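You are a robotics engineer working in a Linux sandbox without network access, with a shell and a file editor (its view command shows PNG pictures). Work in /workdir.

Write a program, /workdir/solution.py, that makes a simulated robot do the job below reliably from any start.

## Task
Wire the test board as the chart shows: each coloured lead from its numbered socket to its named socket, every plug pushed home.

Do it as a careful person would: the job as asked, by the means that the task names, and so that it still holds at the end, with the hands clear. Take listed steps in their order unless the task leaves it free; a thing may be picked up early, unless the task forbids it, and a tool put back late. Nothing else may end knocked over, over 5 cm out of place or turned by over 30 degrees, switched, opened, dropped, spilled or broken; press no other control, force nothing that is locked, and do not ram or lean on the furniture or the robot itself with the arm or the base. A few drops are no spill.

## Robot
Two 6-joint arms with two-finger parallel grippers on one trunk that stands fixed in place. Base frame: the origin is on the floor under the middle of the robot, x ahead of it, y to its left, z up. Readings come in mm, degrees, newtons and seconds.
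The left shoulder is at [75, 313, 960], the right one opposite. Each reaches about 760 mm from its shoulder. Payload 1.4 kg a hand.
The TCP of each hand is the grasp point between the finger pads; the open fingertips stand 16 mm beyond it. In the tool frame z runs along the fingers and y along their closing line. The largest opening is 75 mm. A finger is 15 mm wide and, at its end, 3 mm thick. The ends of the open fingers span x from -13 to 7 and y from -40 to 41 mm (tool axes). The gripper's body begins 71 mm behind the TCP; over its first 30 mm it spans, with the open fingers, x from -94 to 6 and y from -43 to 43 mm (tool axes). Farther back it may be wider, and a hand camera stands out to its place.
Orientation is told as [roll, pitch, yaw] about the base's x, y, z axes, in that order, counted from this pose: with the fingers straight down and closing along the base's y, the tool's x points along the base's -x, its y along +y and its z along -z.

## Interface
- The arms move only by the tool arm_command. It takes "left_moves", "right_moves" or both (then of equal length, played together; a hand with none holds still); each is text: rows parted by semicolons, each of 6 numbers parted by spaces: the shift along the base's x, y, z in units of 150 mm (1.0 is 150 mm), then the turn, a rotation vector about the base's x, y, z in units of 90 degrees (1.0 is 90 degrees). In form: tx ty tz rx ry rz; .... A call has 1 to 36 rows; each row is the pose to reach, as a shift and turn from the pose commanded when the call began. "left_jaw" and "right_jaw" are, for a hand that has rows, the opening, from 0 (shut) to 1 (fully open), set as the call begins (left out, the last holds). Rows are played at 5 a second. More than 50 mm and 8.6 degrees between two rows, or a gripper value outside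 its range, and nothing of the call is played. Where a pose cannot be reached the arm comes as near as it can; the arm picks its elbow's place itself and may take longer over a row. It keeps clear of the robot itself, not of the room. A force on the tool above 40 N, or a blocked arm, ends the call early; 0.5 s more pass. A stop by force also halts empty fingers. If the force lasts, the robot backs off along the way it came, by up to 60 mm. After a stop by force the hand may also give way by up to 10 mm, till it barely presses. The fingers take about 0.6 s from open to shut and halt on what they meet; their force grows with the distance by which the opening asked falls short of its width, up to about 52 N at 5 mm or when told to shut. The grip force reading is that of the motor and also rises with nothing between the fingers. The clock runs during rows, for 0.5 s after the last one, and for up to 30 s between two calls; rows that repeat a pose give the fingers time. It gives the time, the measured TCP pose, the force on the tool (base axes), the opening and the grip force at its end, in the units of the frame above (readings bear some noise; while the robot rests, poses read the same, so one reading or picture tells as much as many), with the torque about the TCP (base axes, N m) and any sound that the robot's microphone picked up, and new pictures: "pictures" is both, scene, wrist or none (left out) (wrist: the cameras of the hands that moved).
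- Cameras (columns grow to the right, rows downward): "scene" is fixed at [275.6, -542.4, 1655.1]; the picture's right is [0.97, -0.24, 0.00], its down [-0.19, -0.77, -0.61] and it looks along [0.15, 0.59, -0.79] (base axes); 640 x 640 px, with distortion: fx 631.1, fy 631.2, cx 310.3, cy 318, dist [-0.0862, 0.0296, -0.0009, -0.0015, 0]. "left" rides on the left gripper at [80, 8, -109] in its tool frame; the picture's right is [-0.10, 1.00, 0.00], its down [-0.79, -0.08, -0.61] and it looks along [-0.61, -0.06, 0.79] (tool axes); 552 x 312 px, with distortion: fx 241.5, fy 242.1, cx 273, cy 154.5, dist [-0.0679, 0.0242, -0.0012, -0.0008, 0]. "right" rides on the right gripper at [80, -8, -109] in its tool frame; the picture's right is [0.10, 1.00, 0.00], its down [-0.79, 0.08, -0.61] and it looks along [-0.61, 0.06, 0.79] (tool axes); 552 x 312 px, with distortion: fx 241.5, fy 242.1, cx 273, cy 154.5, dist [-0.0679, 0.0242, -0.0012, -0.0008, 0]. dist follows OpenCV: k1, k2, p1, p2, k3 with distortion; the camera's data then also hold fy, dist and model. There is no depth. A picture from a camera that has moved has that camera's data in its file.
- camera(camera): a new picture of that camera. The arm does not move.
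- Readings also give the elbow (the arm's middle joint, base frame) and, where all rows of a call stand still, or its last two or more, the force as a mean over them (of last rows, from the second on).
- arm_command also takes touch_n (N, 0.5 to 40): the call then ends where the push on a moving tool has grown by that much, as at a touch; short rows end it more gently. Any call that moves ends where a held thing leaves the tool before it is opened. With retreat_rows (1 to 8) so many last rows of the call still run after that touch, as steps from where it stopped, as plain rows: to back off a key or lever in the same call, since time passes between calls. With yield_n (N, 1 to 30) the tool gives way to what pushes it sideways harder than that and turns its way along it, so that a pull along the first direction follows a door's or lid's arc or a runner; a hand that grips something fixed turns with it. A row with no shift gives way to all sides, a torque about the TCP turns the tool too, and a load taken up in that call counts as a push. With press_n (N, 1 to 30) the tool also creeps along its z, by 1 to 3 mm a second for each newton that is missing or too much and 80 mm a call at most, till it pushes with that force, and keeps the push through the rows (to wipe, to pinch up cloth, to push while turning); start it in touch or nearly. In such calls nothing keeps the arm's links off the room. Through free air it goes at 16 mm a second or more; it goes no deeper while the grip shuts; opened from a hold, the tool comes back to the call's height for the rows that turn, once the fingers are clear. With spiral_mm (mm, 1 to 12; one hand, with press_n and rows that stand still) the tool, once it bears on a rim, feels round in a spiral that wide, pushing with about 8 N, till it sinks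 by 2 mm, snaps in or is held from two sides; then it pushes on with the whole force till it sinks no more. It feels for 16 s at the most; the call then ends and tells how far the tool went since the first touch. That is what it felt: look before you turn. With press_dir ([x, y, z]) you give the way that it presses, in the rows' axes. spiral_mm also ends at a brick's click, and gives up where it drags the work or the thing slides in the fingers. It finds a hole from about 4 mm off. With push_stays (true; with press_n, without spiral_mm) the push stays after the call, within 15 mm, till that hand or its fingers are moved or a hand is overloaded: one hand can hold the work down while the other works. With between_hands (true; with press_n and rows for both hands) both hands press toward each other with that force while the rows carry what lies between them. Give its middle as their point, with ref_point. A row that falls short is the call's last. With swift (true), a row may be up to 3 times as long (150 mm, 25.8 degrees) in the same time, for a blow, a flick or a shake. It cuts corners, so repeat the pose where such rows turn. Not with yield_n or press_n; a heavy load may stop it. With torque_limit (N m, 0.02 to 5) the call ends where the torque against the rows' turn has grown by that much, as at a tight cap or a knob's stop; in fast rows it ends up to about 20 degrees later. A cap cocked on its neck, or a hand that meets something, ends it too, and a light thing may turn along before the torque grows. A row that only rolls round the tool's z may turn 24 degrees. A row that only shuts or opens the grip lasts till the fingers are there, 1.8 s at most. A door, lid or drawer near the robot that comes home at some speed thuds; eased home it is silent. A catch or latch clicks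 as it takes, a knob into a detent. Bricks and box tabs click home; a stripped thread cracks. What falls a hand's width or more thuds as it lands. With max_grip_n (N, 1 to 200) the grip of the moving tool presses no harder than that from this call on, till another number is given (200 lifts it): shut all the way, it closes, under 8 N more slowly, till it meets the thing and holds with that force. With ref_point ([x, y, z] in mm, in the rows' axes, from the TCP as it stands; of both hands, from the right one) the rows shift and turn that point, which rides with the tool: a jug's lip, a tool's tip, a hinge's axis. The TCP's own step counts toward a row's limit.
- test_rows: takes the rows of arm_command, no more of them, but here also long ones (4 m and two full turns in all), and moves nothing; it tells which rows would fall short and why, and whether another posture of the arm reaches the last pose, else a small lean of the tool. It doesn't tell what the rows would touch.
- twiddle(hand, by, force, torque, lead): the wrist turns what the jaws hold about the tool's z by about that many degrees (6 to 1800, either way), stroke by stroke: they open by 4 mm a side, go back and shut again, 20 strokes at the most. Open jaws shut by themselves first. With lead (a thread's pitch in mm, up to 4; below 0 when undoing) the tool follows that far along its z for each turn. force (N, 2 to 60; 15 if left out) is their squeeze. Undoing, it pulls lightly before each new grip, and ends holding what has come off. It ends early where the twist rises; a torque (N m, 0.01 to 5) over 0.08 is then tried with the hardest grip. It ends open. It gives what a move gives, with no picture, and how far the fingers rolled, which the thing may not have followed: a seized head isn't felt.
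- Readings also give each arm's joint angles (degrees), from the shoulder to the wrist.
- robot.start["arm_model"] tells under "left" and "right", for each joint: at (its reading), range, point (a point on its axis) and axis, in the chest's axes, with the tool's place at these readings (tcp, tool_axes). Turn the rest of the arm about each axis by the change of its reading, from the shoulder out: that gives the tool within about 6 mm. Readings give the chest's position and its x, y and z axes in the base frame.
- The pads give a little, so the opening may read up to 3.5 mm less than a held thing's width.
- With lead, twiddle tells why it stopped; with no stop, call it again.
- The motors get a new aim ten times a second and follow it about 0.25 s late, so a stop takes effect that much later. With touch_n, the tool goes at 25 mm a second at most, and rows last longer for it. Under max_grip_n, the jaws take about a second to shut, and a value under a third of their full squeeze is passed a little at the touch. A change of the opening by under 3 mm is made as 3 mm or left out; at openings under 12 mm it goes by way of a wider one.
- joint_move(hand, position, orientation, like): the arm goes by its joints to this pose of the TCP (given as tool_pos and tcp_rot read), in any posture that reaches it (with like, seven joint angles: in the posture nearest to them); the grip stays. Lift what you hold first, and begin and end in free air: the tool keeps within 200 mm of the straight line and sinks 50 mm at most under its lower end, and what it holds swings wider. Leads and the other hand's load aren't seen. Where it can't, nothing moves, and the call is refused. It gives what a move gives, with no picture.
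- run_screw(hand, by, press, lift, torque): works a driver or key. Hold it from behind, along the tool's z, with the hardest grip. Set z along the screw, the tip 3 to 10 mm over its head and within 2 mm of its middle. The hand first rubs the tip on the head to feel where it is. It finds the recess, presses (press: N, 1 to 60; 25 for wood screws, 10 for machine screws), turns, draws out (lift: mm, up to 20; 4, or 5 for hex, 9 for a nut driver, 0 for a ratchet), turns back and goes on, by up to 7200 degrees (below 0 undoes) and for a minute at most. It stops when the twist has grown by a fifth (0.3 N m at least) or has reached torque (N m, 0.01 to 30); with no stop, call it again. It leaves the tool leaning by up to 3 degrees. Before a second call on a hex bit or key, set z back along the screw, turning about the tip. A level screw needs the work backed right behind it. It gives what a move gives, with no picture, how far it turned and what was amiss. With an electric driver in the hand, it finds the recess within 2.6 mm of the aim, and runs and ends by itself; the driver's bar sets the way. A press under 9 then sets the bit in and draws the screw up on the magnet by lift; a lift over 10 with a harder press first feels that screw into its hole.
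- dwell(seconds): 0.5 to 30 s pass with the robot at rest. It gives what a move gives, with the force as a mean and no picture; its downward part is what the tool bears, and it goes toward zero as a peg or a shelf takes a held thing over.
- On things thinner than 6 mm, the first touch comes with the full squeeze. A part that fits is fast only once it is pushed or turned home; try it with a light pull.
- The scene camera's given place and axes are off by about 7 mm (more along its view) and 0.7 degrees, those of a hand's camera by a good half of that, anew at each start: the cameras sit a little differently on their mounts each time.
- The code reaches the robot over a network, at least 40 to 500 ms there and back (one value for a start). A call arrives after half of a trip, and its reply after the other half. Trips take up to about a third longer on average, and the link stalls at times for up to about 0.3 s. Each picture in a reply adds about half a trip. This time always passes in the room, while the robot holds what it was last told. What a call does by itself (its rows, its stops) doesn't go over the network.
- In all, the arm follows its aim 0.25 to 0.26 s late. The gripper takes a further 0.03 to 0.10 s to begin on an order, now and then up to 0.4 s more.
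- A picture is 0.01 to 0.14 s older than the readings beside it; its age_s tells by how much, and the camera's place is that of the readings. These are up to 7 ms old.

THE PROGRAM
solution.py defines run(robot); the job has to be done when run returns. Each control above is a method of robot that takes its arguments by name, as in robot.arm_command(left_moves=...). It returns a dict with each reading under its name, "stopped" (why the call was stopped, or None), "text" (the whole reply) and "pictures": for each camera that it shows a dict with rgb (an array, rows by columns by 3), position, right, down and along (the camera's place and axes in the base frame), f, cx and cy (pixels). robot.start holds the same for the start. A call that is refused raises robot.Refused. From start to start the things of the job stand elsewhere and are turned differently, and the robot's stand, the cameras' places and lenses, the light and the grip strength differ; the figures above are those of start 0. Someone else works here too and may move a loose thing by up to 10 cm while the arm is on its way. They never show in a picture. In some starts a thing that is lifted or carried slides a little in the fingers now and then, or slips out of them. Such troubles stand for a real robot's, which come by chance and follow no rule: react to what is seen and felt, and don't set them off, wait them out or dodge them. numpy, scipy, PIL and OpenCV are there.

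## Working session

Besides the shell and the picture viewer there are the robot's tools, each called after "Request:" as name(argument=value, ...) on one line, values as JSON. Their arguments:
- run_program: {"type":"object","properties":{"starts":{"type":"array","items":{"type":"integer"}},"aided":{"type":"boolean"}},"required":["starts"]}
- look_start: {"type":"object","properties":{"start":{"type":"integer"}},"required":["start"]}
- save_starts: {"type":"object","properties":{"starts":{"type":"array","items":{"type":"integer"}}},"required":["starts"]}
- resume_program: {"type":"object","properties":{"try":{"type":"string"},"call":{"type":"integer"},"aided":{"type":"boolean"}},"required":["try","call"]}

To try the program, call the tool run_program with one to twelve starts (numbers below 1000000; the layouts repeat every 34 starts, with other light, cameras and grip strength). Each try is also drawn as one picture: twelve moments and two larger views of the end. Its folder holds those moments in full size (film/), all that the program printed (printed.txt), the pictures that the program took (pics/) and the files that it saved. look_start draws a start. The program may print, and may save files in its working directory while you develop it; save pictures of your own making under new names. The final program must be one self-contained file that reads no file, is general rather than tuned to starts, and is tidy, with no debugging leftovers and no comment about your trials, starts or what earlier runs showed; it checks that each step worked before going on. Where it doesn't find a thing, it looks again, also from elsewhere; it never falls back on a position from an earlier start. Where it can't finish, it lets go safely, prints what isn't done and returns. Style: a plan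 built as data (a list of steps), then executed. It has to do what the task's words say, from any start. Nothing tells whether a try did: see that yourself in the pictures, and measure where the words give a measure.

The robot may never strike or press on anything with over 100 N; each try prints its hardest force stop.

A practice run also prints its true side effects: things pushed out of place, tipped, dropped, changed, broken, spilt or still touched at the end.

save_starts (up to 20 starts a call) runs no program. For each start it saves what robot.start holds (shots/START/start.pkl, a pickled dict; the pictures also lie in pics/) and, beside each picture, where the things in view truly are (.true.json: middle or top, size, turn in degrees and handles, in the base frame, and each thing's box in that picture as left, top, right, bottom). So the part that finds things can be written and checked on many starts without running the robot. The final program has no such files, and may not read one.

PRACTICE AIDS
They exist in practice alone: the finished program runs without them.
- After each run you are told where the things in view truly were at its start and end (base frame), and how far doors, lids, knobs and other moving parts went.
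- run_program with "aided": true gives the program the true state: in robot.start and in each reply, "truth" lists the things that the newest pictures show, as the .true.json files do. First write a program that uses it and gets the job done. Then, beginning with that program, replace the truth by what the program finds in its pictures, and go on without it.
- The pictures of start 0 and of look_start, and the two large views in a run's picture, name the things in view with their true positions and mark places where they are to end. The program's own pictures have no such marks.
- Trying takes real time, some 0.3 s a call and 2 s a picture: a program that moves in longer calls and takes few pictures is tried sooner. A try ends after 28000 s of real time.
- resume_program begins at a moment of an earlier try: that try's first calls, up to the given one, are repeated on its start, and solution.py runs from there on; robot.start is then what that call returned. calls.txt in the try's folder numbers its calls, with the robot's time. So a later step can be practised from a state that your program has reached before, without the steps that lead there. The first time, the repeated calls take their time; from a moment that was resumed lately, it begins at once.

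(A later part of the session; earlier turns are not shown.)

```bash
cd /workdir; cat src/f_job.py src/g_pick.py
```

```text
# ---------------------------------------------------------------- holding a plug
# A hold is the plug's pose in the tool's frame. The plugging hand holds a plug by its neck, the helper by its
# front, so that one can pass it to the other. A hold by the rear only serves to pass it to the helper.

PAD_CORNERS = np.array([(5.5, 0, -15), (5.5, 0, 16), (-8, 0, 16), (-13, 0, 6), (-26.5, 0, -14.5)])
PAD = np.concatenate([np.linspace(a, b, 30) for a, b in zip(PAD_CORNERS, PAD_CORNERS[1:])])
PAD_MIDDLE = np.array([-2.5, 0.0, 11.0])
GRIP_FORCE = 30.0
WIDE_SIDE, NARROW_SIDE = (14.3, 15.85), (12.4, 14.3)  # the opening that is read
WIDTHS = {"neck": WIDE_SIDE, "rear": (12.4, 21.0), "front": (12.4, 16.3)}


def hold_by(part, slant, depth):
    """The hold with the plug's tip slanted from the fingers toward the camera, and the fingertips depth past its axis."""
    tip = ry(slant) @ UP
    R = np.c_[[0, 1, 0], np.cross(tip, [0, 1, 0]), tip]
    past, along = PAD @ R[:, 1] * np.sign(slant), PAD @ tip
    axis = past.max() - depth
    near = np.abs(past - axis) < 3
    shoulder = along[near].min() + 5 if part == "front" else along[near].max() + 10
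    return Pose(R @ [0, axis * np.sign(slant), shoulder], R)


def slant_of(hold):
    return np.degrees(np.arctan2(hold.R[0, 2], hold.R[2, 2]))


def squared(hold):
    """A hold as the shut fingers make it: the plug midway between them and flat against their pads."""
    tip = unit(hold.R[:, 2] * [1, 0, 1])
    wide = np.array([0.0, np.sign(hold.R[1, 0]), 0.0])
    return Pose(hold.p * [1, 0, 1], np.c_[wide, np.cross(tip, wide), tip])


def grasp_of(plug, hold, flip=0):
    """The tool pose that has a plug, or that plug turned by flip about its axis, in a hold."""
    return compose(Pose(plug.p, plug.R @ rz(flip)), inverse(hold))


def pad_span(hold):
    """From where to where along a held plug, counted from its shoulder, the pads cross its axis."""
    pad = place(inverse(hold), PAD)
    off = dist(pad[:, :2])
    return np.percentile(pad[off < off.min() + 3, 2], [0, 100])


def depth_of(hold):
    """How far the fingertips reach past a held plug's axis."""
    x, _, z = hold.R[:, 2]
    return ((PAD - hold.p) @ [-z, 0, x] * np.sign(x)).max()


def crosswise(hold):
    """Whether the fingers are on the plug's wide faces."""
    return abs(hold.R[1, 0]) < 0.7


# ---------------------------------------------------------------- the job's state

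CABLES_BOX = ((-70.0, -200.0, 0.0), (160.0, 200.0, 190.0))  # where the loops of the leads that are in may stand
BOARD_BOX = ((WOOD[0, 0], WOOD[0, 1], -15.0), (WOOD[1, 0], WOOD[1, 1], 55.0))
UPRIGHT = np.array([[0.0, 1.0, 0.0], [1.0, 0.0, 0.0], [0.0, 0.0, -1.0]])  # a seated plug's axes in the board's frame
CABLE_LENGTH, CABLE_WIDTH, BEND_RADIUS = 309.0, 4.0, 18.0
STRETCHED, EASED = 245.0, 215.0  # between the boots of a lead that has little slack, and some more
SHORTEST_SPAN = 170.0  # between two hands; with less, the cable winds round their fingers
CLOSE_WORK = dict(board=100, table=100, hand=100, lead=100)


class Job:
    """The bench as it was found, and how far the work has got."""

    def __init__(self, arms):
        self.arms = arms
        self.board = self.chart = self.leads = None
        self.views = []  # pictures of the table
        self.grips = {}  # for each hand that holds the lead in work: by which part of a plug
        self.holds = {}  # and how
        self.lead = None  # the lead in work
        self.seated = set()  # sockets that have their plug
        self.proud = set()  # and those among them in which it isn't quite home
        self.failures = defaultdict(list)  # for each lead, the actions that have failed
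        arms.slack = self.slack

    def set_board(self, board):
        self.board = board
        self.arms.boxes["board"] = (board, *BOARD_BOX)
        self.arms.cables = (board, *CABLES_BOX)

    def set_chart(self, chart):
        self.chart = chart
        self.arms.boxes["chart"] = (chart, *CHART_CARD)

    def board_in(self, view):
        """The board as a picture shows it, which takes out what is left of that arm's errors."""
        return fit_board(view, self.board, 2.0)[0]

    def cover_chart(self, view):
        view.cover_box(self.chart, CHART_CARD[0], np.r_[0, CHART_CARD[1][1:]])

    def whim(self):
        """A chance share in the cost of an option, so that what has failed is tried in another way."""
        return self.arms.chance.uniform(0, 20) * min(len(self.failures[self.lead]), 3)

    def plug_at(self, socket):
        return compose(self.board, Pose(mouth(socket), UPRIGHT))

    def ends_in(self, lead):
        return [socket for socket in (lead.named, lead.numbered) if socket in self.seated]

    def over_board(self, point, margin=0.0):
        x, y, _ = place(inverse(self.board), point)
        return WOOD[0, 0] - margin < x < WOOD[1, 0] + margin and abs(y) < WOOD[1, 1] + margin

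    def plug_of(self, hand):
        return compose(self.arms.pose(hand), self.holds[hand])

    def boot(self, hand, pose):
        """Where the cable leaves the plug of a hand that stands at this pose."""
        return place(compose(pose, self.holds[hand]), BOOT_END * UP)

    def slack(self, poses):
        """How much of the cable is to spare with the hands at these poses, and how far a free hand is from it."""
        ends = [compose(poses[hand], hold) for hand, hold in self.holds.items()]
        ends += [self.plug_at(socket) for socket in self.ends_in(self.lead)] if ends else []
        if len(ends) < 2:
            return np.inf
        first, second = (place(end, BOOT_END * UP) for end in ends[:2])
        way = unit(second - first)
        bends = np.arccos(np.clip([-ends[0].R[:, 2] @ way, ends[1].R[:, 2] @ way], -1, 1))
        spare = CABLE_LENGTH - dist(first, second) - BEND_RADIUS * (bends - np.sin(bends)).sum()
        free = [hand for hand in HANDS if hand not in self.holds]
        if not free:
            return min(spare, dist(first, second) - SHORTEST_SPAN)
        palm = np.c_[place(poses[free[0]], PALM_BALLS[:, :3]), PALM_BALLS[:, 3]]
        return min(spare, gap(np.c_[np.linspace(first, second, 8), np.full(8, 15)], palm))

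    def has_plug(self, hand, part):
        low, high = WIDTHS[part]
        return low < self.arms.width(hand) < high

    def check_grips(self):
        for hand, part in self.grips.items():
            if not self.has_plug(hand, part):
                raise Failed(f"the plug has slipped in the {hand} hand")

    def move(self, goals, **options):
        if not self.arms.move(goals, **options):
            raise Failed("a move was stopped")
        self.check_grips()

    def travel(self, goals, step=30.0, **options):
        self.arms.travel(goals, step, **options)
        self.check_grips()

    def take(self, hand, part, plug):
        """Shuts a hand on a plug, and tells whether it has it."""
        hold = squared(compose(inverse(self.arms.pose(hand)), plug))
        if self.arms.grip(hand, 0.0, GRIP_FORCE, 7) and self.has_plug(hand, part):
            on_edge = NARROW_SIDE[0] < self.arms.width(hand) < NARROW_SIDE[1]
            self.grips[hand], self.holds[hand] = part, Pose(hold.p, hold.R @ rz(90 * on_edge))
        return hand in self.grips

    def let_go(self, hand, width=34.0, back=0.0):
        self.grips.pop(hand, None)
        self.holds.pop(hand, None)
        self.arms.arm[hand].hanging = np.zeros(3)
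        self.arms.grip(hand, width)
        if back:
            ways = [shifted(backed(self.arms.aim(hand), back * share), up * UP) for share in (1, 0.7, 0.4) for up in (0, 20, 40)]
            self.arms.move({hand: max(ways, key=lambda pose: min(self.arms.margin({hand: pose}, CLOSE_WORK), 10))}, step=18)

    def watch(self, hand, **doubts):
        """Looks how the plug sits in a hand, more widely if it isn't as it was; gives the picture."""
        view, tool = self.arms.look(hand), self.arms.pose(hand)
        plug = held_plug(view, tool, self.holds[hand], **doubts)
        if plug.support < 22:
            other = held_plug(view, tool, self.holds[hand], across=3.0, along=6.0, slant=20.0)
            plug = other if other.support > plug.support + 18 else plug
        if plug.support > 20:
            self.holds[hand] = Pose(plug.pose.p, plug.pose.R if crosswise(plug.pose) else squared(plug.pose).R)
        return view


def backed(pose, by):
    return shifted(pose, -by * pose.R[:, 2])


def turned(pose, angle, about):
    """A pose swung about the vertical through a point."""
    return Pose(about + rz(angle) @ (pose.p - about), rz(angle) @ pose.R)


def facing(hand, point, turn, tilt, roll=0.0):
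    """A tool pose at a point, its fingers turned by turn from straight away from the shoulder, toward the other arm."""
    return Pose(np.array(point, float), pointing(heading(point - shoulder(hand)) - SIDE[hand] * turn, tilt) @ rz(roll))


def liked(options):
    """Options that begin with their cost, the cheapest first and without it; those of endless cost are left out."""
    return [rest for cost, *rest in sorted(options, key=lambda option: option[0]) if cost < np.inf]


def strain(arms, hand, pose):
    """A cost for a pose: how near it is to the joints' limits, and how far from where the arm is."""
    room = arms.arm[hand].room(pose)
    if room < 3:
        return np.inf
    return 2 * max(25 - room, 0) + dist(joints(hand, pose)[0], joints(hand, arms.aim(hand))[0]) / 8


def withdraw(job, hand):
    """Takes an empty hand home, first back out of any tight place."""
    arms = job.arms
    for _ in range(4):
        here = arms.aim(hand)
        if arms.margin({hand: here}) > 15:
            break
        ways = [shifted(backed(here, back), up * UP) for back, up in ((40, 0), (30, 25), (0, 40), (15, -30))]
        arms.move({hand: max(ways, key=lambda pose: arms.margin({hand: pose}))}, step=15)
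    with suppress(Failed):
        arms.travel({hand: HOME[hand]})


def reach_in(job, hand, grasp, by):
    """Goes the last of the way to a grasp, from by before it, allowing for the arm's sag."""
    arms = job.arms
    job.move({hand: shifted(grasp, arms.aim(hand).p - arms.pose(hand).p)}, step=by / 3, rest=2)
    arms.settle(hand, grasp, 1.0, 2)


# ---------------------------------------------------------------- picking a lead off the table

BESIDE_BOARD = [(-130, 250), (20, 250), (170, 250)]
ON_BOARD = [(70, 80), (-90, 80)]
BOARD_PARTS = [(*WOOD, 0.0), (*BAR[:, :2], SOCKET_Z), ((NAMED_X - 12, -165), (NAMED_X + 52, 165), SOCKET_Z)]  # corners and top
FARTHER_OFF = [(-130, 380), (40, 380), (200, 330), (110, 140), (0, 0), (-130, 140)]


def table_view(job, hand, target, distance):
    view = look_down(job.arms, hand, np.r_[target[:2], TABLE_Z], distance)
    job.cover_chart(view)
    return view


def scan_table(job, places):
    """Takes pictures of places beside the board's middle, on both sides."""
    job.views = []
    for hand in HANDS:
        for x, y in places:
            job.views.append(table_view(job, hand, place(job.board, [x, SIDE[hand] * y, 0]), 300))
        job.arms.travel({hand: HOME[hand]})


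def nearer_hand(job, point):
    return "left" if point[1] > job.board.p[1] / 2 else "right"


def plugs_about(job, view, colour, middle, half, on_board):
    """The plugs of one colour that lie about a place: on the table, and if asked for, on the board.

    The lamps and the plugs that are in look much like them, so those places are left out.
    """
    plugs = [plug for plug in lying_plugs(view, colour, middle, half, TABLE_Z)
             if not any(job.over_board(place(plug.pose, PLUG_MIDDLE) - behind * job.board.R[:, 0], -5) for behind in (0, 35))]
    for z in (BOARD_Z, BOARD_Z + SOCKET_Z) if on_board else ():
        for plug in lying_plugs(view, colour, middle, half, z, rough=True):
            spot = place(inverse(job.board), place(plug.pose, PLUG_MIDDLE))
            free = spot[0] < NAMED_X + 15 and all(dist(spot[:2], mouth(socket)[:2]) > 24 for socket in job.seated)
            plugs += [plug] if free and job.over_board(plug.pose.p, 20) else []
    return sorted(plugs, key=lambda plug: -plug.support)


def plugs_at(job, colour, point):
    """The poses of a lead's plugs that a new picture shows near a place."""
    hand = nearer_hand(job, point)
    job.arms.travel({OTHER[hand]: HOME[OTHER[hand]]})
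    view = table_view(job, hand, point, 240)
    plugs = (plugs_about(job, view, colour, point, (150, 150), False)
             or [plug for plug in plugs_about(job, view, colour, point, (40, 40), True) if dist(plug.pose.p, point) < 25])
    return [plug.pose for plug in plugs[:2] if plug.support > 0.65 * plugs[0].support]


def find_lying(job, colour):
    """The plugs of a lead, as they lie now; looks all over the table and the board if they aren't where they were."""
    middle = place(job.board, [30, 0, 0])
    for places in (None, BESIDE_BOARD + ON_BOARD, FARTHER_OFF):
        if places:
            scan_table(job, places)
        seen = [plug for view in job.views for plug in plugs_about(job, view, colour, middle, (330, 480), places)]
        for plug in sorted(seen, key=lambda plug: -plug.support)[:3 if places else 2]:
            plugs = plugs_at(job, colour, plug.pose.p)
            if plugs:
                return plugs
    raise Failed("it was not found")


def level(plug):
    """A lying plug's pose made exactly flat, its y up."""
    tip = unit(plug.R[:, 2] * [1, 1, 0])
    return plug_at(place(plug, PLUG_MIDDLE), tip, np.cross(UP, tip))


def table_grasp(plug, part, slant, skew):
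    """The tool pose that takes a lying plug, with the fingers turned by skew from square to it."""
    grasp = grasp_of(level(plug), hold_by(part, slant, 4.5), 180 * (slant > 0))
    return turned(grasp, skew, place(grasp, PAD_MIDDLE))


def leeway(job, plug):
    """How much nearer than usual the fingers come to things at a lying plug."""
    return dict(table=20, board=70 if job.over_board(plug.p, 25) else 20)


def opening_for(skew):
    return 30.0 + abs(skew) / 3


def strikes_board(job, grasp, opening):
    """Whether the fingertips would come down on the board, or on what is built on it."""
    tips = [(x, side * (opening / 2 + out), z) for side in (1, -1) for x, z in ((5.5, 16), (-8, 16), (-15, 3)) for out in (-3, 5)]
    tips = place(compose(inverse(job.board), grasp), tips)
    return any(((tips[:, :2] > low).all(1) & (tips[:, :2] < high).all(1) & (tips[:, 2] < top - 3)).any()
               for low, high, top in BOARD_PARTS)


def plan_pick(job, hand, plugs, part):
    """Which plug to take and how, or None; a hold by the front needs fingers that are nearly square to the plug."""
    exact = part == "front"
    slants = (-65, -75, -60, -85, 90, 100, 110, 80) + (() if exact else (-55, -50, -44, 120, 130, 136))
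    skews = (0, 6, -6, 12, -12) if exact else (0, 12, -12, 24, -24, 35, -35, 42, -42)
    costs = [2 * k + 30 * job.over_board(plug.p, 25) + job.whim() for k, plug in enumerate(plugs)]
    ways = liked((cost + 3 * slants.index(slant) + abs(skew) + job.whim() / 3, plug, slant, skew)
                 for cost, plug in zip(costs, plugs) for slant in slants for skew in skews)
    most, choice = 0.0, None
    for way in ways:
        grasp = table_grasp(way[0], part, *way[1:])
        room = min(job.arms.margin({hand: pose}, leeway(job, way[0])) for pose in (grasp, above(grasp)))
        if room > most and not strikes_board(job, grasp, opening_for(way[2])):
            most, choice = room, way
        if most > 16:
            break
    return choice


def above(grasp):
    return shifted(backed(grasp, 35), 20 * UP)


def grip_lying(job, hand, colour, part, plug, slant, skew):
    """Takes a plug where it lies. The fingers close in on it before they go right down, so as not to wedge on a cable."""
    arms = job.arms
    arms.grip(hand, opening_for(skew), rows=1)
    arms.travel({hand: above(table_grasp(plug, part, slant, skew))}, **leeway(job, plug))
    for doubt in (10, 2):
        closer = lying_near(arms.look(hand), plug, colour, doubt)
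        if not closer:
            raise Failed("it is not where it was seen")
        plug = closer.pose
        grasp = table_grasp(plug, part, slant, skew)
        if arms.arm[hand].room(grasp, shifted(grasp, 18 * UP)) < -3:
            raise NoRoom("it lies farther off than it seemed")
        if doubt > 2:
            job.move({hand: shifted(grasp, 18 * UP)}, step=20, rest=3)
    arms.settle(hand, shifted(grasp, 18 * UP), 1.0, 1)
    reach_in(job, hand, shifted(grasp, CABLE_WIDTH * UP), 18)
    arms.grip(hand, 20.0, 7.0)
    job.move({hand: shifted(arms.aim(hand), (grasp.p - arms.pose(hand).p) * UP)}, rest=2)
    if not job.take(hand, part, turned(plug, skew, place(grasp, PAD_MIDDLE))):
        raise Failed("its plug was missed")


def rake(job, hand, plug):
    """Draws a plug that is too far off toward the board's side with the fingertips; gives about where it ends."""
    arms, middle = job.arms, place(plug, PLUG_MIDDLE) * [1, 1, 0] + (TABLE_Z + 3) * UP
    way = unit((place(job.board, [0, SIDE[hand] * 290, 0]) - middle) * [1, 1, 0])

    def stroke(R):
        corners = np.array([(x, y, 16) for x in (5.5, -8) for y in (-8, 8)]) @ R.T
        lowest = corners[corners[:, 2] < corners[:, 2].min() + 2].mean(0)
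        return [{hand: Pose(middle - lowest + by * way + up * UP, R)} for by, up in ((-26, 35), (-26, 0), (80, 0), (90, 45))]

    arms.grip(hand, 13.0)
    stops = arms.best((stroke(facing(hand, middle, turn, tilt, roll).R) for roll in sorted(range(-100, 101, 20), key=abs)
                       for tilt in range(40, 71, 5) for turn in (0, 15)), enough=12, table=10, board=10)
    arms.travel(stops[0])
    arms.settle(hand, stops[0][hand], 1.0, 2)
    sag = arms.aim(hand).p - arms.pose(hand).p
    for stop in stops[1:]:
        job.move({hand: shifted(stop[hand], sag)}, step=10)
    return middle + 80 * way


def bring_nearer(job, hand, colour, plugs):
    """Moves a plug to where the hand can take it squarely; gives about where it ends."""
    arms, way = job.arms, plan_pick(job, hand, plugs, "rear")
    if not way:
        return rake(job, hand, min(plugs, key=lambda plug: dist(plug.p, shoulder(hand))))
    grip_lying(job, hand, colour, "rear", *way)
    start, plug = arms.aim(hand), job.plug_of(hand)
    options = []
    for x, y, turn in itertools.product((-20, 20, -60), (260, 300), range(-60, 61, 15)):
        laid = Pose(place(job.board, [x, SIDE[hand] * y, -8]), rz(turn) @ plug.R)
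        options.append((abs(turn) + strain(arms, hand, table_grasp(laid, "front", -65, 0)), grasp_of(laid, job.holds[hand])))
    goal = arms.best(([{hand: pose}] for pose, in liked(options)), enough=16, table=20, board=15)[0][hand]
    job.move({hand: shifted(start, 40 * UP)}, step=15)
    job.travel({hand: shifted(goal, 40 * UP)}, step=20, board=30)
    job.move({hand: shifted(goal, 2 * UP)}, step=12, rest=1)
    job.let_go(hand, back=50)
    return goal.p


def hoist(job, hand):
    """Lifts a plug; if all its lead is free, straight up, and shakes off any other that has caught on it."""
    arms, start = job.arms, job.arms.aim(hand)
    job.move({hand: shifted(start, 60 * UP)}, step=12)
    if job.ends_in(job.lead):
        return
    for z, nearest in ((1000.0, 260.0), (1260.0, 380.0)):
        tops = [start.p + share * (shoulder(hand) - start.p) for share in (0, 0.1, 0.2, -0.2, 0.3, -0.4)]
        tops = [np.array([max(x, nearest), y, z]) for x, y, _ in tops]
        poses = (pose for top in tops for pose in easy_on_cable(job, hand, top, -UP, SIDE[hand] * np.arange(0, 121, 30))[:3])
        job.travel(*arms.best([{hand: pose}] for pose in poses), step=25, board=30)
    strokes = [(0, 0, 25), (0, 0, -22)] * 3 + [(0, 20, 20), (0, -20, -18)] * 2 + [(0, 0, 0)] * 3
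    arms.play({hand: [shifted(arms.aim(hand), stroke) for stroke in strokes]}, swift=True)
    job.check_grips()
    arms.arm[hand].hanging = -LEAD_LENGTH * UP


def pick_up(job, step):
    """Takes a lead by one plug: the helper by its front, or the plugging hand as it can."""
    lead, plugging = step.lead, step.hand
    plugs = find_lying(job, lead.colour)
    parts = {plugging: "rear", OTHER[plugging]: "front"}
    for _ in range(4):
        near = plugging if job.over_board(plugs[0].p, 25) else nearer_hand(job, plugs[0].p)
        for hand in (near, OTHER[near]):
            way = plan_pick(job, hand, plugs, parts[hand])
            if way:
                job.arms.travel({OTHER[hand]: HOME[OTHER[hand]]})
                grip_lying(job, hand, lead.colour, parts[hand], *way)
                return hoist(job, hand)
        laid = bring_nearer(job, nearer_hand(job, plugs[0].p), lead.colour, plugs)
        plugs = plugs_at(job, lead.colour, laid) or find_lying(job, lead.colour)
    raise Failed("it could not be brought within reach")


def put_down(job, hand):
    """Lays what a hand holds of a lead out on the table, or on the board if its other end is plugged in."""
    arms, s, anchors = job.arms, SIDE[hand], job.ends_in(job.lead)
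    job.grips.pop(hand, None)
    if anchors:
        stops = [(place(job.board, [-90, mouth(anchors[0])[1] + s * 40, 60]), (1, 0, 1))]
    else:
        x, y = max(job.board.p[0] - 90, 310), job.board.p[1]
        stops = [((x + 170, y + s * 400, 1160), -UP), ((x + 90, y + s * 335, 970), (1, s, -2)),
                 ((x, y + s * 250, 790), (2, s, 0))]
    for count, (stop, way) in enumerate(stops):
        arms.arm[hand].hanging = -LEAD_LENGTH * UP * (count == 0 and not anchors)
        arms.travel(*arms.best(([{hand: pose}] for pose in easy_on_cable(job, hand, np.array(stop), way)), enough=12), step=25)
    job.let_go(hand, back=60)
```

```bash
cd /workdir; cat src/h_pass.py src/j_plan.py
```

```text
# ---------------------------------------------------------------- passing a plug from hand to hand

LEAD_LENGTH = 365.0  # from the fingers to the plug that hangs from them
STAGE = np.array([420.0, 0.0, 1320.0])  # where a lead is hung from: between the arms, high over the board
LEAST_CROSS_SLANT = 90
SHARPEST_BEND = 125  # a cable that bends further comes back between plug and finger
ON_FINGERS = 18.0  # a hand that shuts no further than this has met the other's fingers
SIDELONG = np.array([90, 75, 102, 60])  # rolls of the plugging hand that let a cable fall over its inner finger


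def bend(hold, pose, way):
    """How far the cable has to bend, from a hand at this pose, to run a given way."""
    return np.degrees(np.arccos(np.clip(-pose.R @ hold.R[:, 2] @ unit(way), -1, 1)))


def easy_on_cable(job, hand, point, way, rolls=range(-120, 121, 30)):
    """Poses of a hand at a point, first the easy ones in which its cable leaves the given way."""
    poses = [facing(hand, point, *angles) for angles in itertools.product(range(-60, 61, 20), (20, 40, 60, 80, 95, 110), rolls)]
    return [pose for pose, in liked((strain(job.arms, hand, pose) + bend(job.holds[hand], pose, way) / 2, pose) for pose in poses)]


def meeting_points(job, taker):
    """Places for the hands to meet at, each with the way that the cable runs from there.

    They are high enough for a lead to hang free, or over its seated end, with little slack.
    """
    anchors = job.ends_in(job.lead)
    if not anchors:
        return [(STAGE - [x, 0, z], -UP) for z in (60, 100, 140) for x in (0, 40, -40)]
    boot = place(job.plug_at(anchors[0]), BOOT_END * UP)
    ways = unit([(x, y, -1) for x in (0, 0.25, 0.5, 0.75) for y in np.arange(-1, 1.1, 0.25)])
    points = [(boot - STRETCHED * way, way) for way in ways]
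    return sorted(points, key=lambda point: dist(point[0][:2], [440, 20 * SIDE[taker]]) + 1.5 * dist(point[0][:2], boot[:2]))[:20]


def meeting(job, taker, wanted):
    """Poses of both hands in which the taker has the giver's plug in the wanted hold, and doesn't pinch its cable.

    A lead that hangs free is always taken with the same roll: turning its plug over would curl the cable.
    """
    arms, giver = job.arms, OTHER[taker]
    given, wary = job.holds[giver], take_from_helper in job.failures[job.lead][-1:]
    flips = [flip for flip in (0, 180) if (given.R @ rz(flip))[2, :2] @ wanted.R[2, :2] < 0.15]
    rolls = {roll: job.whim() + 0.4 * abs(roll - 90 * SIDE[taker]) * (not job.ends_in(job.lead)) for roll in range(-105, 106, 15)}
    options = []
    for rank, (point, way) in enumerate(meeting_points(job, taker)):
        whim = job.whim()
        for turn, tilt, roll in itertools.product(range(-30, 91, 12), range(0, 121, 12), rolls):
            grasp = facing(taker, point, turn, tilt, roll)
            sag, (ahead, aside, _) = bend(wanted, grasp, way), way @ grasp.R
            pinch = 50 * (abs(aside) > 0.55 and (ahead > 0.05 or wary))
            cost = 3 * rank + sag / 2 + pinch + whim + rolls[roll] + strain(arms, taker, grasp) if sag < SHARPEST_BEND else np.inf
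            holds = [grasp_of(compose(grasp, wanted), given, flip) for flip in flips if cost < np.inf]
            options += [(cost + strain(arms, giver, hold), hold, grasp) for hold in holds]
        if sum(option[0] < 110 for option in options) > 30:
            break
    return arms.best(([{giver: hold, taker: backed(grasp, by)} for by in (0, 70)] for hold, grasp in liked(options)),
                     at_least=14, hand=30, lead=30)[0]


def hand_over(job, taker, part, wanted):
    """One hand takes the plug that the other holds, which then lets go."""
    arms, giver = job.arms, OTHER[taker]
    job.watch(giver, across=1.5, along=3.0, slant=8.0)
    across, (rear, front) = crosswise(job.holds[giver]) != crosswise(wanted), pad_span(job.holds[giver])
    opening, away = 26.0 if across else 30.0, 1 if part == "neck" else -1
    clearance = np.clip(-rear - 7 + 1.5 * across, -1, 3) if part == "neck" else np.clip(front / 2 + 5, 0, 2)
    wanted = backed(wanted, -away * clearance)
    arms.grip(taker, opening, rows=1)
    if job.ends_in(job.lead):
        job.travel({taker: HOME[taker]}, rest=0)
    poses = meeting(job, taker, wanted)
    if job.ends_in(job.lead):
        job.travel({giver: poses[giver]}, step=25, rest=0)
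    job.travel({giver: poses[giver], taker: backed(poses[taker], 70)}, step=25)
    job.watch(giver, slant=4.0)
    more = 0.0
    for _ in range(2):
        plug = job.plug_of(giver)
        flip = min((0, 180), key=lambda flip: angle_of(grasp_of(plug, wanted, flip).R @ poses[taker].R.T))
        for doubt, depth, by in ((14, 4.0, 25), (3, 2.0, 0)):
            seen = plug_near(arms.look(taker), plug, job.lead.colour, doubt, depth, 2.0)
            if not seen:
                raise Failed("the plug was not seen in the other hand")
            plug = seen.pose
            grasp = grasp_of(backed(plug, away * more), wanted, flip)
            if by:
                job.move({taker: backed(grasp, by)}, step=20, rest=3)
        reach_in(job, taker, grasp, 25)
        if job.take(taker, part, plug):
            hanging = arms.arm[giver].hanging
            job.let_go(giver, opening, back=70)
            arms.arm[taker].hanging = hanging
            return job.check_grips()
        more = 2.0 * (arms.width(taker) > ON_FINGERS) - 2.5 * (arms.width(taker) < WIDE_SIDE[0])
        job.let_go(taker, opening, back=60)
    raise Failed("the plug could not be handed over")


def give_to_helper(job, step):
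    wanted = hold_by("front", 95, 6)
    hand_over(job, OTHER[step.hand], "front", Pose(wanted.p, wanted.R @ rz(90 * crosswise(job.holds[step.hand]))))


def take_from_helper(job, step):
    hand_over(job, step.hand, "neck", step.hold)
    job.watch(step.hand, across=1.0, along=3.0, slant=3.0)
    if job.ends_in(step.lead):
        job.travel({OTHER[step.hand]: HOME[OTHER[step.hand]]})


# ---------------------------------------------------------------- catching the hanging end

def hang_lead(job, hand, swing):
    """The plugging hand holds its lead up, swung round by about this much; gives where the other plug should hang."""
    arms = job.arms
    arms.arm[hand].hanging = -LEAD_LENGTH * UP
    poses = easy_on_cable(job, hand, STAGE + [0, 20 * SIDE[hand], 0], -UP, SIDE[hand] * SIDELONG)
    if swing:
        poses.sort(key=lambda pose: angle_of(pose.R @ (rz(swing) @ arms.aim(hand).R).T))
    job.travel(*arms.best(([{hand: pose}] for pose in poses), hand=200, lead=200), step=25)
    return place(job.plug_of(hand), (BOOT_END - BEND_RADIUS) * UP) - (CABLE_LENGTH + 5) * UP


def face_hanging(job, hand, middle, turns, back):
    """Turns a hand's camera on a place in the air, from one of several sides; gives the turn that it took."""
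    poses = [(turn, facing(hand, middle, turn, tilt)) for tilt in (75, 85, 60) for turn in turns]
    poses = [(turn, Pose(pose.p - pose.R @ [-0.2 * back, 0, back], pose.R)) for turn, pose in poses]
    goal = job.arms.best([{hand: pose}] for _, pose in poses)[0]
    job.travel(goal)
    return next(turn for turn, pose in poses if pose is goal[hand])


def look_for_hanging(job, hand, middle, half):
    """A new picture, and the hanging plug in it or None. The chart's white squares look much like a white plug."""
    view = job.arms.look(hand)
    if job.lead.colour == "white":
        job.cover_chart(view)
    return view, hanging_plug(view, job.lead.colour, middle, half)


def still_plug(job, hand, middle, half):
    """Watches a hanging plug until it has stopped swinging; gives the last picture and the plug, or None for it."""
    sights = []
    for count in range(14):
        view, plug = look_for_hanging(job, hand, middle, half)
        if not plug:
            break
        sights.append(unit(place(plug.pose, PLUG_MIDDLE) - view.pose.p))
        if count % 2 == 0:
            time.sleep(job.arms.chance.uniform(0, 0.4))
        elif dist(*sights[-2:]) * dist(plug.pose.p, view.pose.p) < 1.2:
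            break
        else:
            job.arms.wait(5.0)
    return view, plug


def locate_hanging(job, hand, middle, turns, back):
    """Finds the hanging plug from two sides, whose lines of sight have to meet near where it should hang; else None."""
    first_turn = face_hanging(job, hand, middle, turns, back)
    view, first = still_plug(job, hand, middle, (0.7 * back, 0.45 * back))
    if not first:
        return None
    sight = place(first.pose, PLUG_MIDDLE) - view.pose.p
    far = dist((middle - view.pose.p)[:2])
    near = view.pose.p + sight * np.clip(dist(sight[:2]), far - 50, far + 50) / dist(sight[:2])
    face_hanging(job, hand, near, [turn for turn in (10, 20, 0, 45, -30) if abs(turn - first_turn) > 28], 55)
    other, second = look_for_hanging(job, hand, near, (30, 40))
    if not second:
        return None
    plug = plug_from([view, other], [first.pose, second.pose])
    found = place(plug, PLUG_MIDDLE)
    return plug if dist(np.cross(found - view.pose.p, unit(sight))) < 8 and dist((found - middle)[:2]) < 130 else None


def find_hanging(job, hand, middle):
    job.arms.grip(hand, OPEN, rows=1)
    for turns, higher, back in (((-30, 45), 15, 100), ((45, -30), 30, 130), ((5, 25), 110, 130)):
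        with suppress(NoRoom):
            plug = locate_hanging(job, hand, middle + higher * UP, turns, back)
            if plug:
                return plug
    return None


def hanging_grasp(job, hand, plug):
    """The tool pose that takes a hanging plug by its front, or None. Across its narrow side, the fingers must not point down it."""
    arms = job.arms
    grasps = [(abs(slant - 100) / 2 + flip % 180 / 5, grasp_of(plug, hold_by("front", slant, 8), flip))
              for flip in range(0, 360, 90) for slant in range(LEAST_CROSS_SLANT if flip % 180 else 76, 121, 7)]
    grasps = liked((cost + strain(arms, hand, grasp), grasp) for cost, grasp in grasps)
    with suppress(NoRoom):
        return arms.best(([{hand: backed(grasp, by)} for by in (0, 60)] for grasp, in grasps
                          if arms.margin({hand: backed(grasp, 60)}, dict(lead=25)) > 0), lead=100)[0][hand]


def try_catch(job, hand, plug):
    """Goes for a hanging plug; tells whether the hand has it in a hold from which it can be handed over."""
    arms, grasp = job.arms, hanging_grasp(job, hand, plug)
    if not grasp:
        return False
    arms.grip(hand, 40.0, rows=1)
    job.travel({hand: backed(grasp, 60)}, lead=25)
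    job.move({hand: backed(grasp, 28)}, step=20, rest=3)
    closer = plug_near(arms.look(hand), plug, job.lead.colour, 6, 1.0)
    if not closer:
        return False
    reach_in(job, hand, compose(compose(closer.pose, inverse(plug)), grasp), 28)
    if not job.take(hand, "front", closer.pose):
        return False
    hold = job.holds[hand]
    job.watch(hand, across=2.5, along=2.5, slant=5.0)
    return depth_of(job.holds[hand]) > 2 and (not crosswise(hold) or slant_of(hold) > LEAST_CROSS_SLANT - 6)


def catch(job, step):
    """The helper takes the plug that hangs from the plugging hand, which turns the lead if that doesn't work."""
    arms, holder, hand = job.arms, step.hand, OTHER[step.hand]
    for swing in SIDE[holder] * np.array([0, 50, 45, -130, 45]):
        plug = find_hanging(job, hand, hang_lead(job, holder, swing))
        if plug:
            arms.arm[holder].hanging = place(plug, PLUG_MIDDLE) - arms.pose(holder).p
            if try_catch(job, hand, plug):
                arms.arm[holder].hanging = np.zeros(3)
                return
        job.let_go(hand, 40.0, back=100)
        withdraw(job, hand)
    raise Failed("the hanging plug could not be taken")


# ---------------------------------------------------------------- the plan

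# A step is due when so many ends of its lead are plugged in, and the hands hold it by just these parts.
# Its hand is the plugging hand, which is to bring a plug to the socket in that hold.
Step = namedtuple("Step", "action lead hand socket hold ends grips")

FAILURES_PER_LEAD = 9


def plugging_hand(job, lead):
    """The hand that reaches a lead's sockets better."""
    def cost(hand):
        sockets = (lead.named, lead.numbered)
        return sum(abs(job.plug_at(socket).p[1] - shoulder(hand)[1]) - 20 * neck_hold(job, hand, socket)[1] for socket in sockets)

    return min(HANDS, key=cost)


def hindrance(order):
    """How much the leads that are in stand in the way of each named socket when its turn comes."""
    total = 0.0
    for count, lead in enumerate(order):
        places = [(other.numbered.index - lead.named.index, other.named.index - lead.named.index) for other in order[:count]]
        total += sum(2 * (near == 0) + (near * far < 0) for near, far in places) ** 2
        total += 0.001 * count * abs(2 * lead.named.index + 1 - SOCKETS)
    return total


def make_plan(job):
    """The steps for all leads. Those after a lead's seventh undo mishaps."""
    plan = []
    for lead in min(itertools.permutations(job.leads), key=hindrance):
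        hand = plugging_hand(job, lead)
        helper = OTHER[hand]
        first, second = ((lead, hand, socket, neck_hold(job, hand, socket)[0]) for socket in (lead.named, lead.numbered))
        plan += [Step(pick_up, *first, 0, {}),
                 Step(give_to_helper, *first, 0, {hand: "rear"}),
                 Step(take_from_helper, *first, 0, {helper: "front"}),
                 Step(catch, *first, 0, {hand: "neck"}),
                 Step(plug_in, *first, 0, {hand: "neck", helper: "front"})]
        for end in (second, first):
            plan += [Step(take_from_helper, *end, 1, {helper: "front"}),
                     Step(plug_in, *end, 1, {hand: "neck"}),
                     Step(give_to_helper, *end, 1, {hand: "rear"}),
                     Step(pull_out, *end, 1, {}),
                     Step(pick_up, *end, 1, {}),
                     Step(press_again, *end, 2, {})]
    return plan


def is_due(job, step):
    failed = job.failures[step.lead]
    if len(failed) >= FAILURES_PER_LEAD or step.ends == 1 and not step.grips and failed[-2:] == [step.action] * 2:
        return False
    return ((step.ends, step.grips) == (len(job.ends_in(step.lead)), job.grips) and (step.lead == job.lead or not job.grips)
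            and (step.socket not in job.seated or step.socket in job.proud and step.ends == 2))


def regroup(job, first, let_all_go):
    """After a failure: frees the hands that have no good hold, and lifts a lead that is still held clear of the board."""
    arms = job.arms
    if job.grips.get(first) == "neck" and not job.has_plug(first, "neck"):
        job.grips[first] = "rear"
    if len(job.grips) == 2:
        job.grips = {hand: part for hand, part in job.grips.items() if job.has_plug(hand, part)}
    if len(job.grips) == 2:
        with suppress(Failed):
            job.travel(*arms.best([{hand: shifted(arms.aim(hand), [-x, 0, max(z - arms.aim(first).p[2], 0)]) for hand in HANDS}]
                                  for z in (1160, 1080, 1000) for x in (0, 60, 120)), step=25)
        job.let_go(first)
    for hand in (first, OTHER[first]):
        if hand in job.grips and not let_all_go and job.has_plug(hand, job.grips[hand]):
            continue
        if hand in job.grips and arms.width(hand) > 1.5 and len(job.ends_in(job.lead)) < 2:
            withdraw(job, OTHER[hand])
            with suppress(Failed):
                put_down(job, hand)
        job.let_go(hand)
    for hand in sorted(HANDS, key=lambda hand: hand in job.grips):
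        if hand not in job.grips:
            withdraw(job, hand)
        elif not job.ends_in(job.lead) and arms.aim(hand).p[2] < 1150:
            with suppress(Failed):
                hoist(job, hand)


def execute(job, plan):
    """Runs whichever step is due first, until none is."""
    while True:
        if job.arms.popped and not job.grips:
            inspect(job)
        step = next((step for step in plan if is_due(job, step)), None)
        if step is None and not job.grips:
            return
        if step is None:
            regroup(job, "left", True)
            continue
        job.lead = step.lead
        try:
            step.action(job, step)
        except Failed as reason:
            print(f"{step.lead.colour} lead: {reason}")
            failed = job.failures[step.lead]
            failed.append(step.action)
            if step.action is plug_in and step.hand in job.grips and all(job.has_plug(*grip) for grip in job.grips.items()):
                job.grips[step.hand] = "rear"  # the hold is in doubt, so it is taken anew
            regroup(job, step.hand, failed[-3:] == [step.action] * 3)


def wire(job):
    job.set_board(survey(job.arms))
    chart, job.leads = study_chart(job.arms, job.board)
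    job.set_chart(chart)
    scan_table(job, BESIDE_BOARD)
    plan = make_plan(job)
    for _ in range(3):
        execute(job, plan)
        if inspect(job):
            return


def run(robot):
    job = Job(Arms(robot))
    try:
        wire(job)
    except Failed as reason:
        print(f"stopped: {reason}")
    with suppress(Failed):
        regroup(job, "left", True)
    missing = [lead.colour for lead in job.leads if not {lead.named, lead.numbered} <= job.seated - job.proud] if job.leads else COLOURS
    print(f"not done: the leads in {', '.join(missing)}" if missing else "all leads are plugged in")
```

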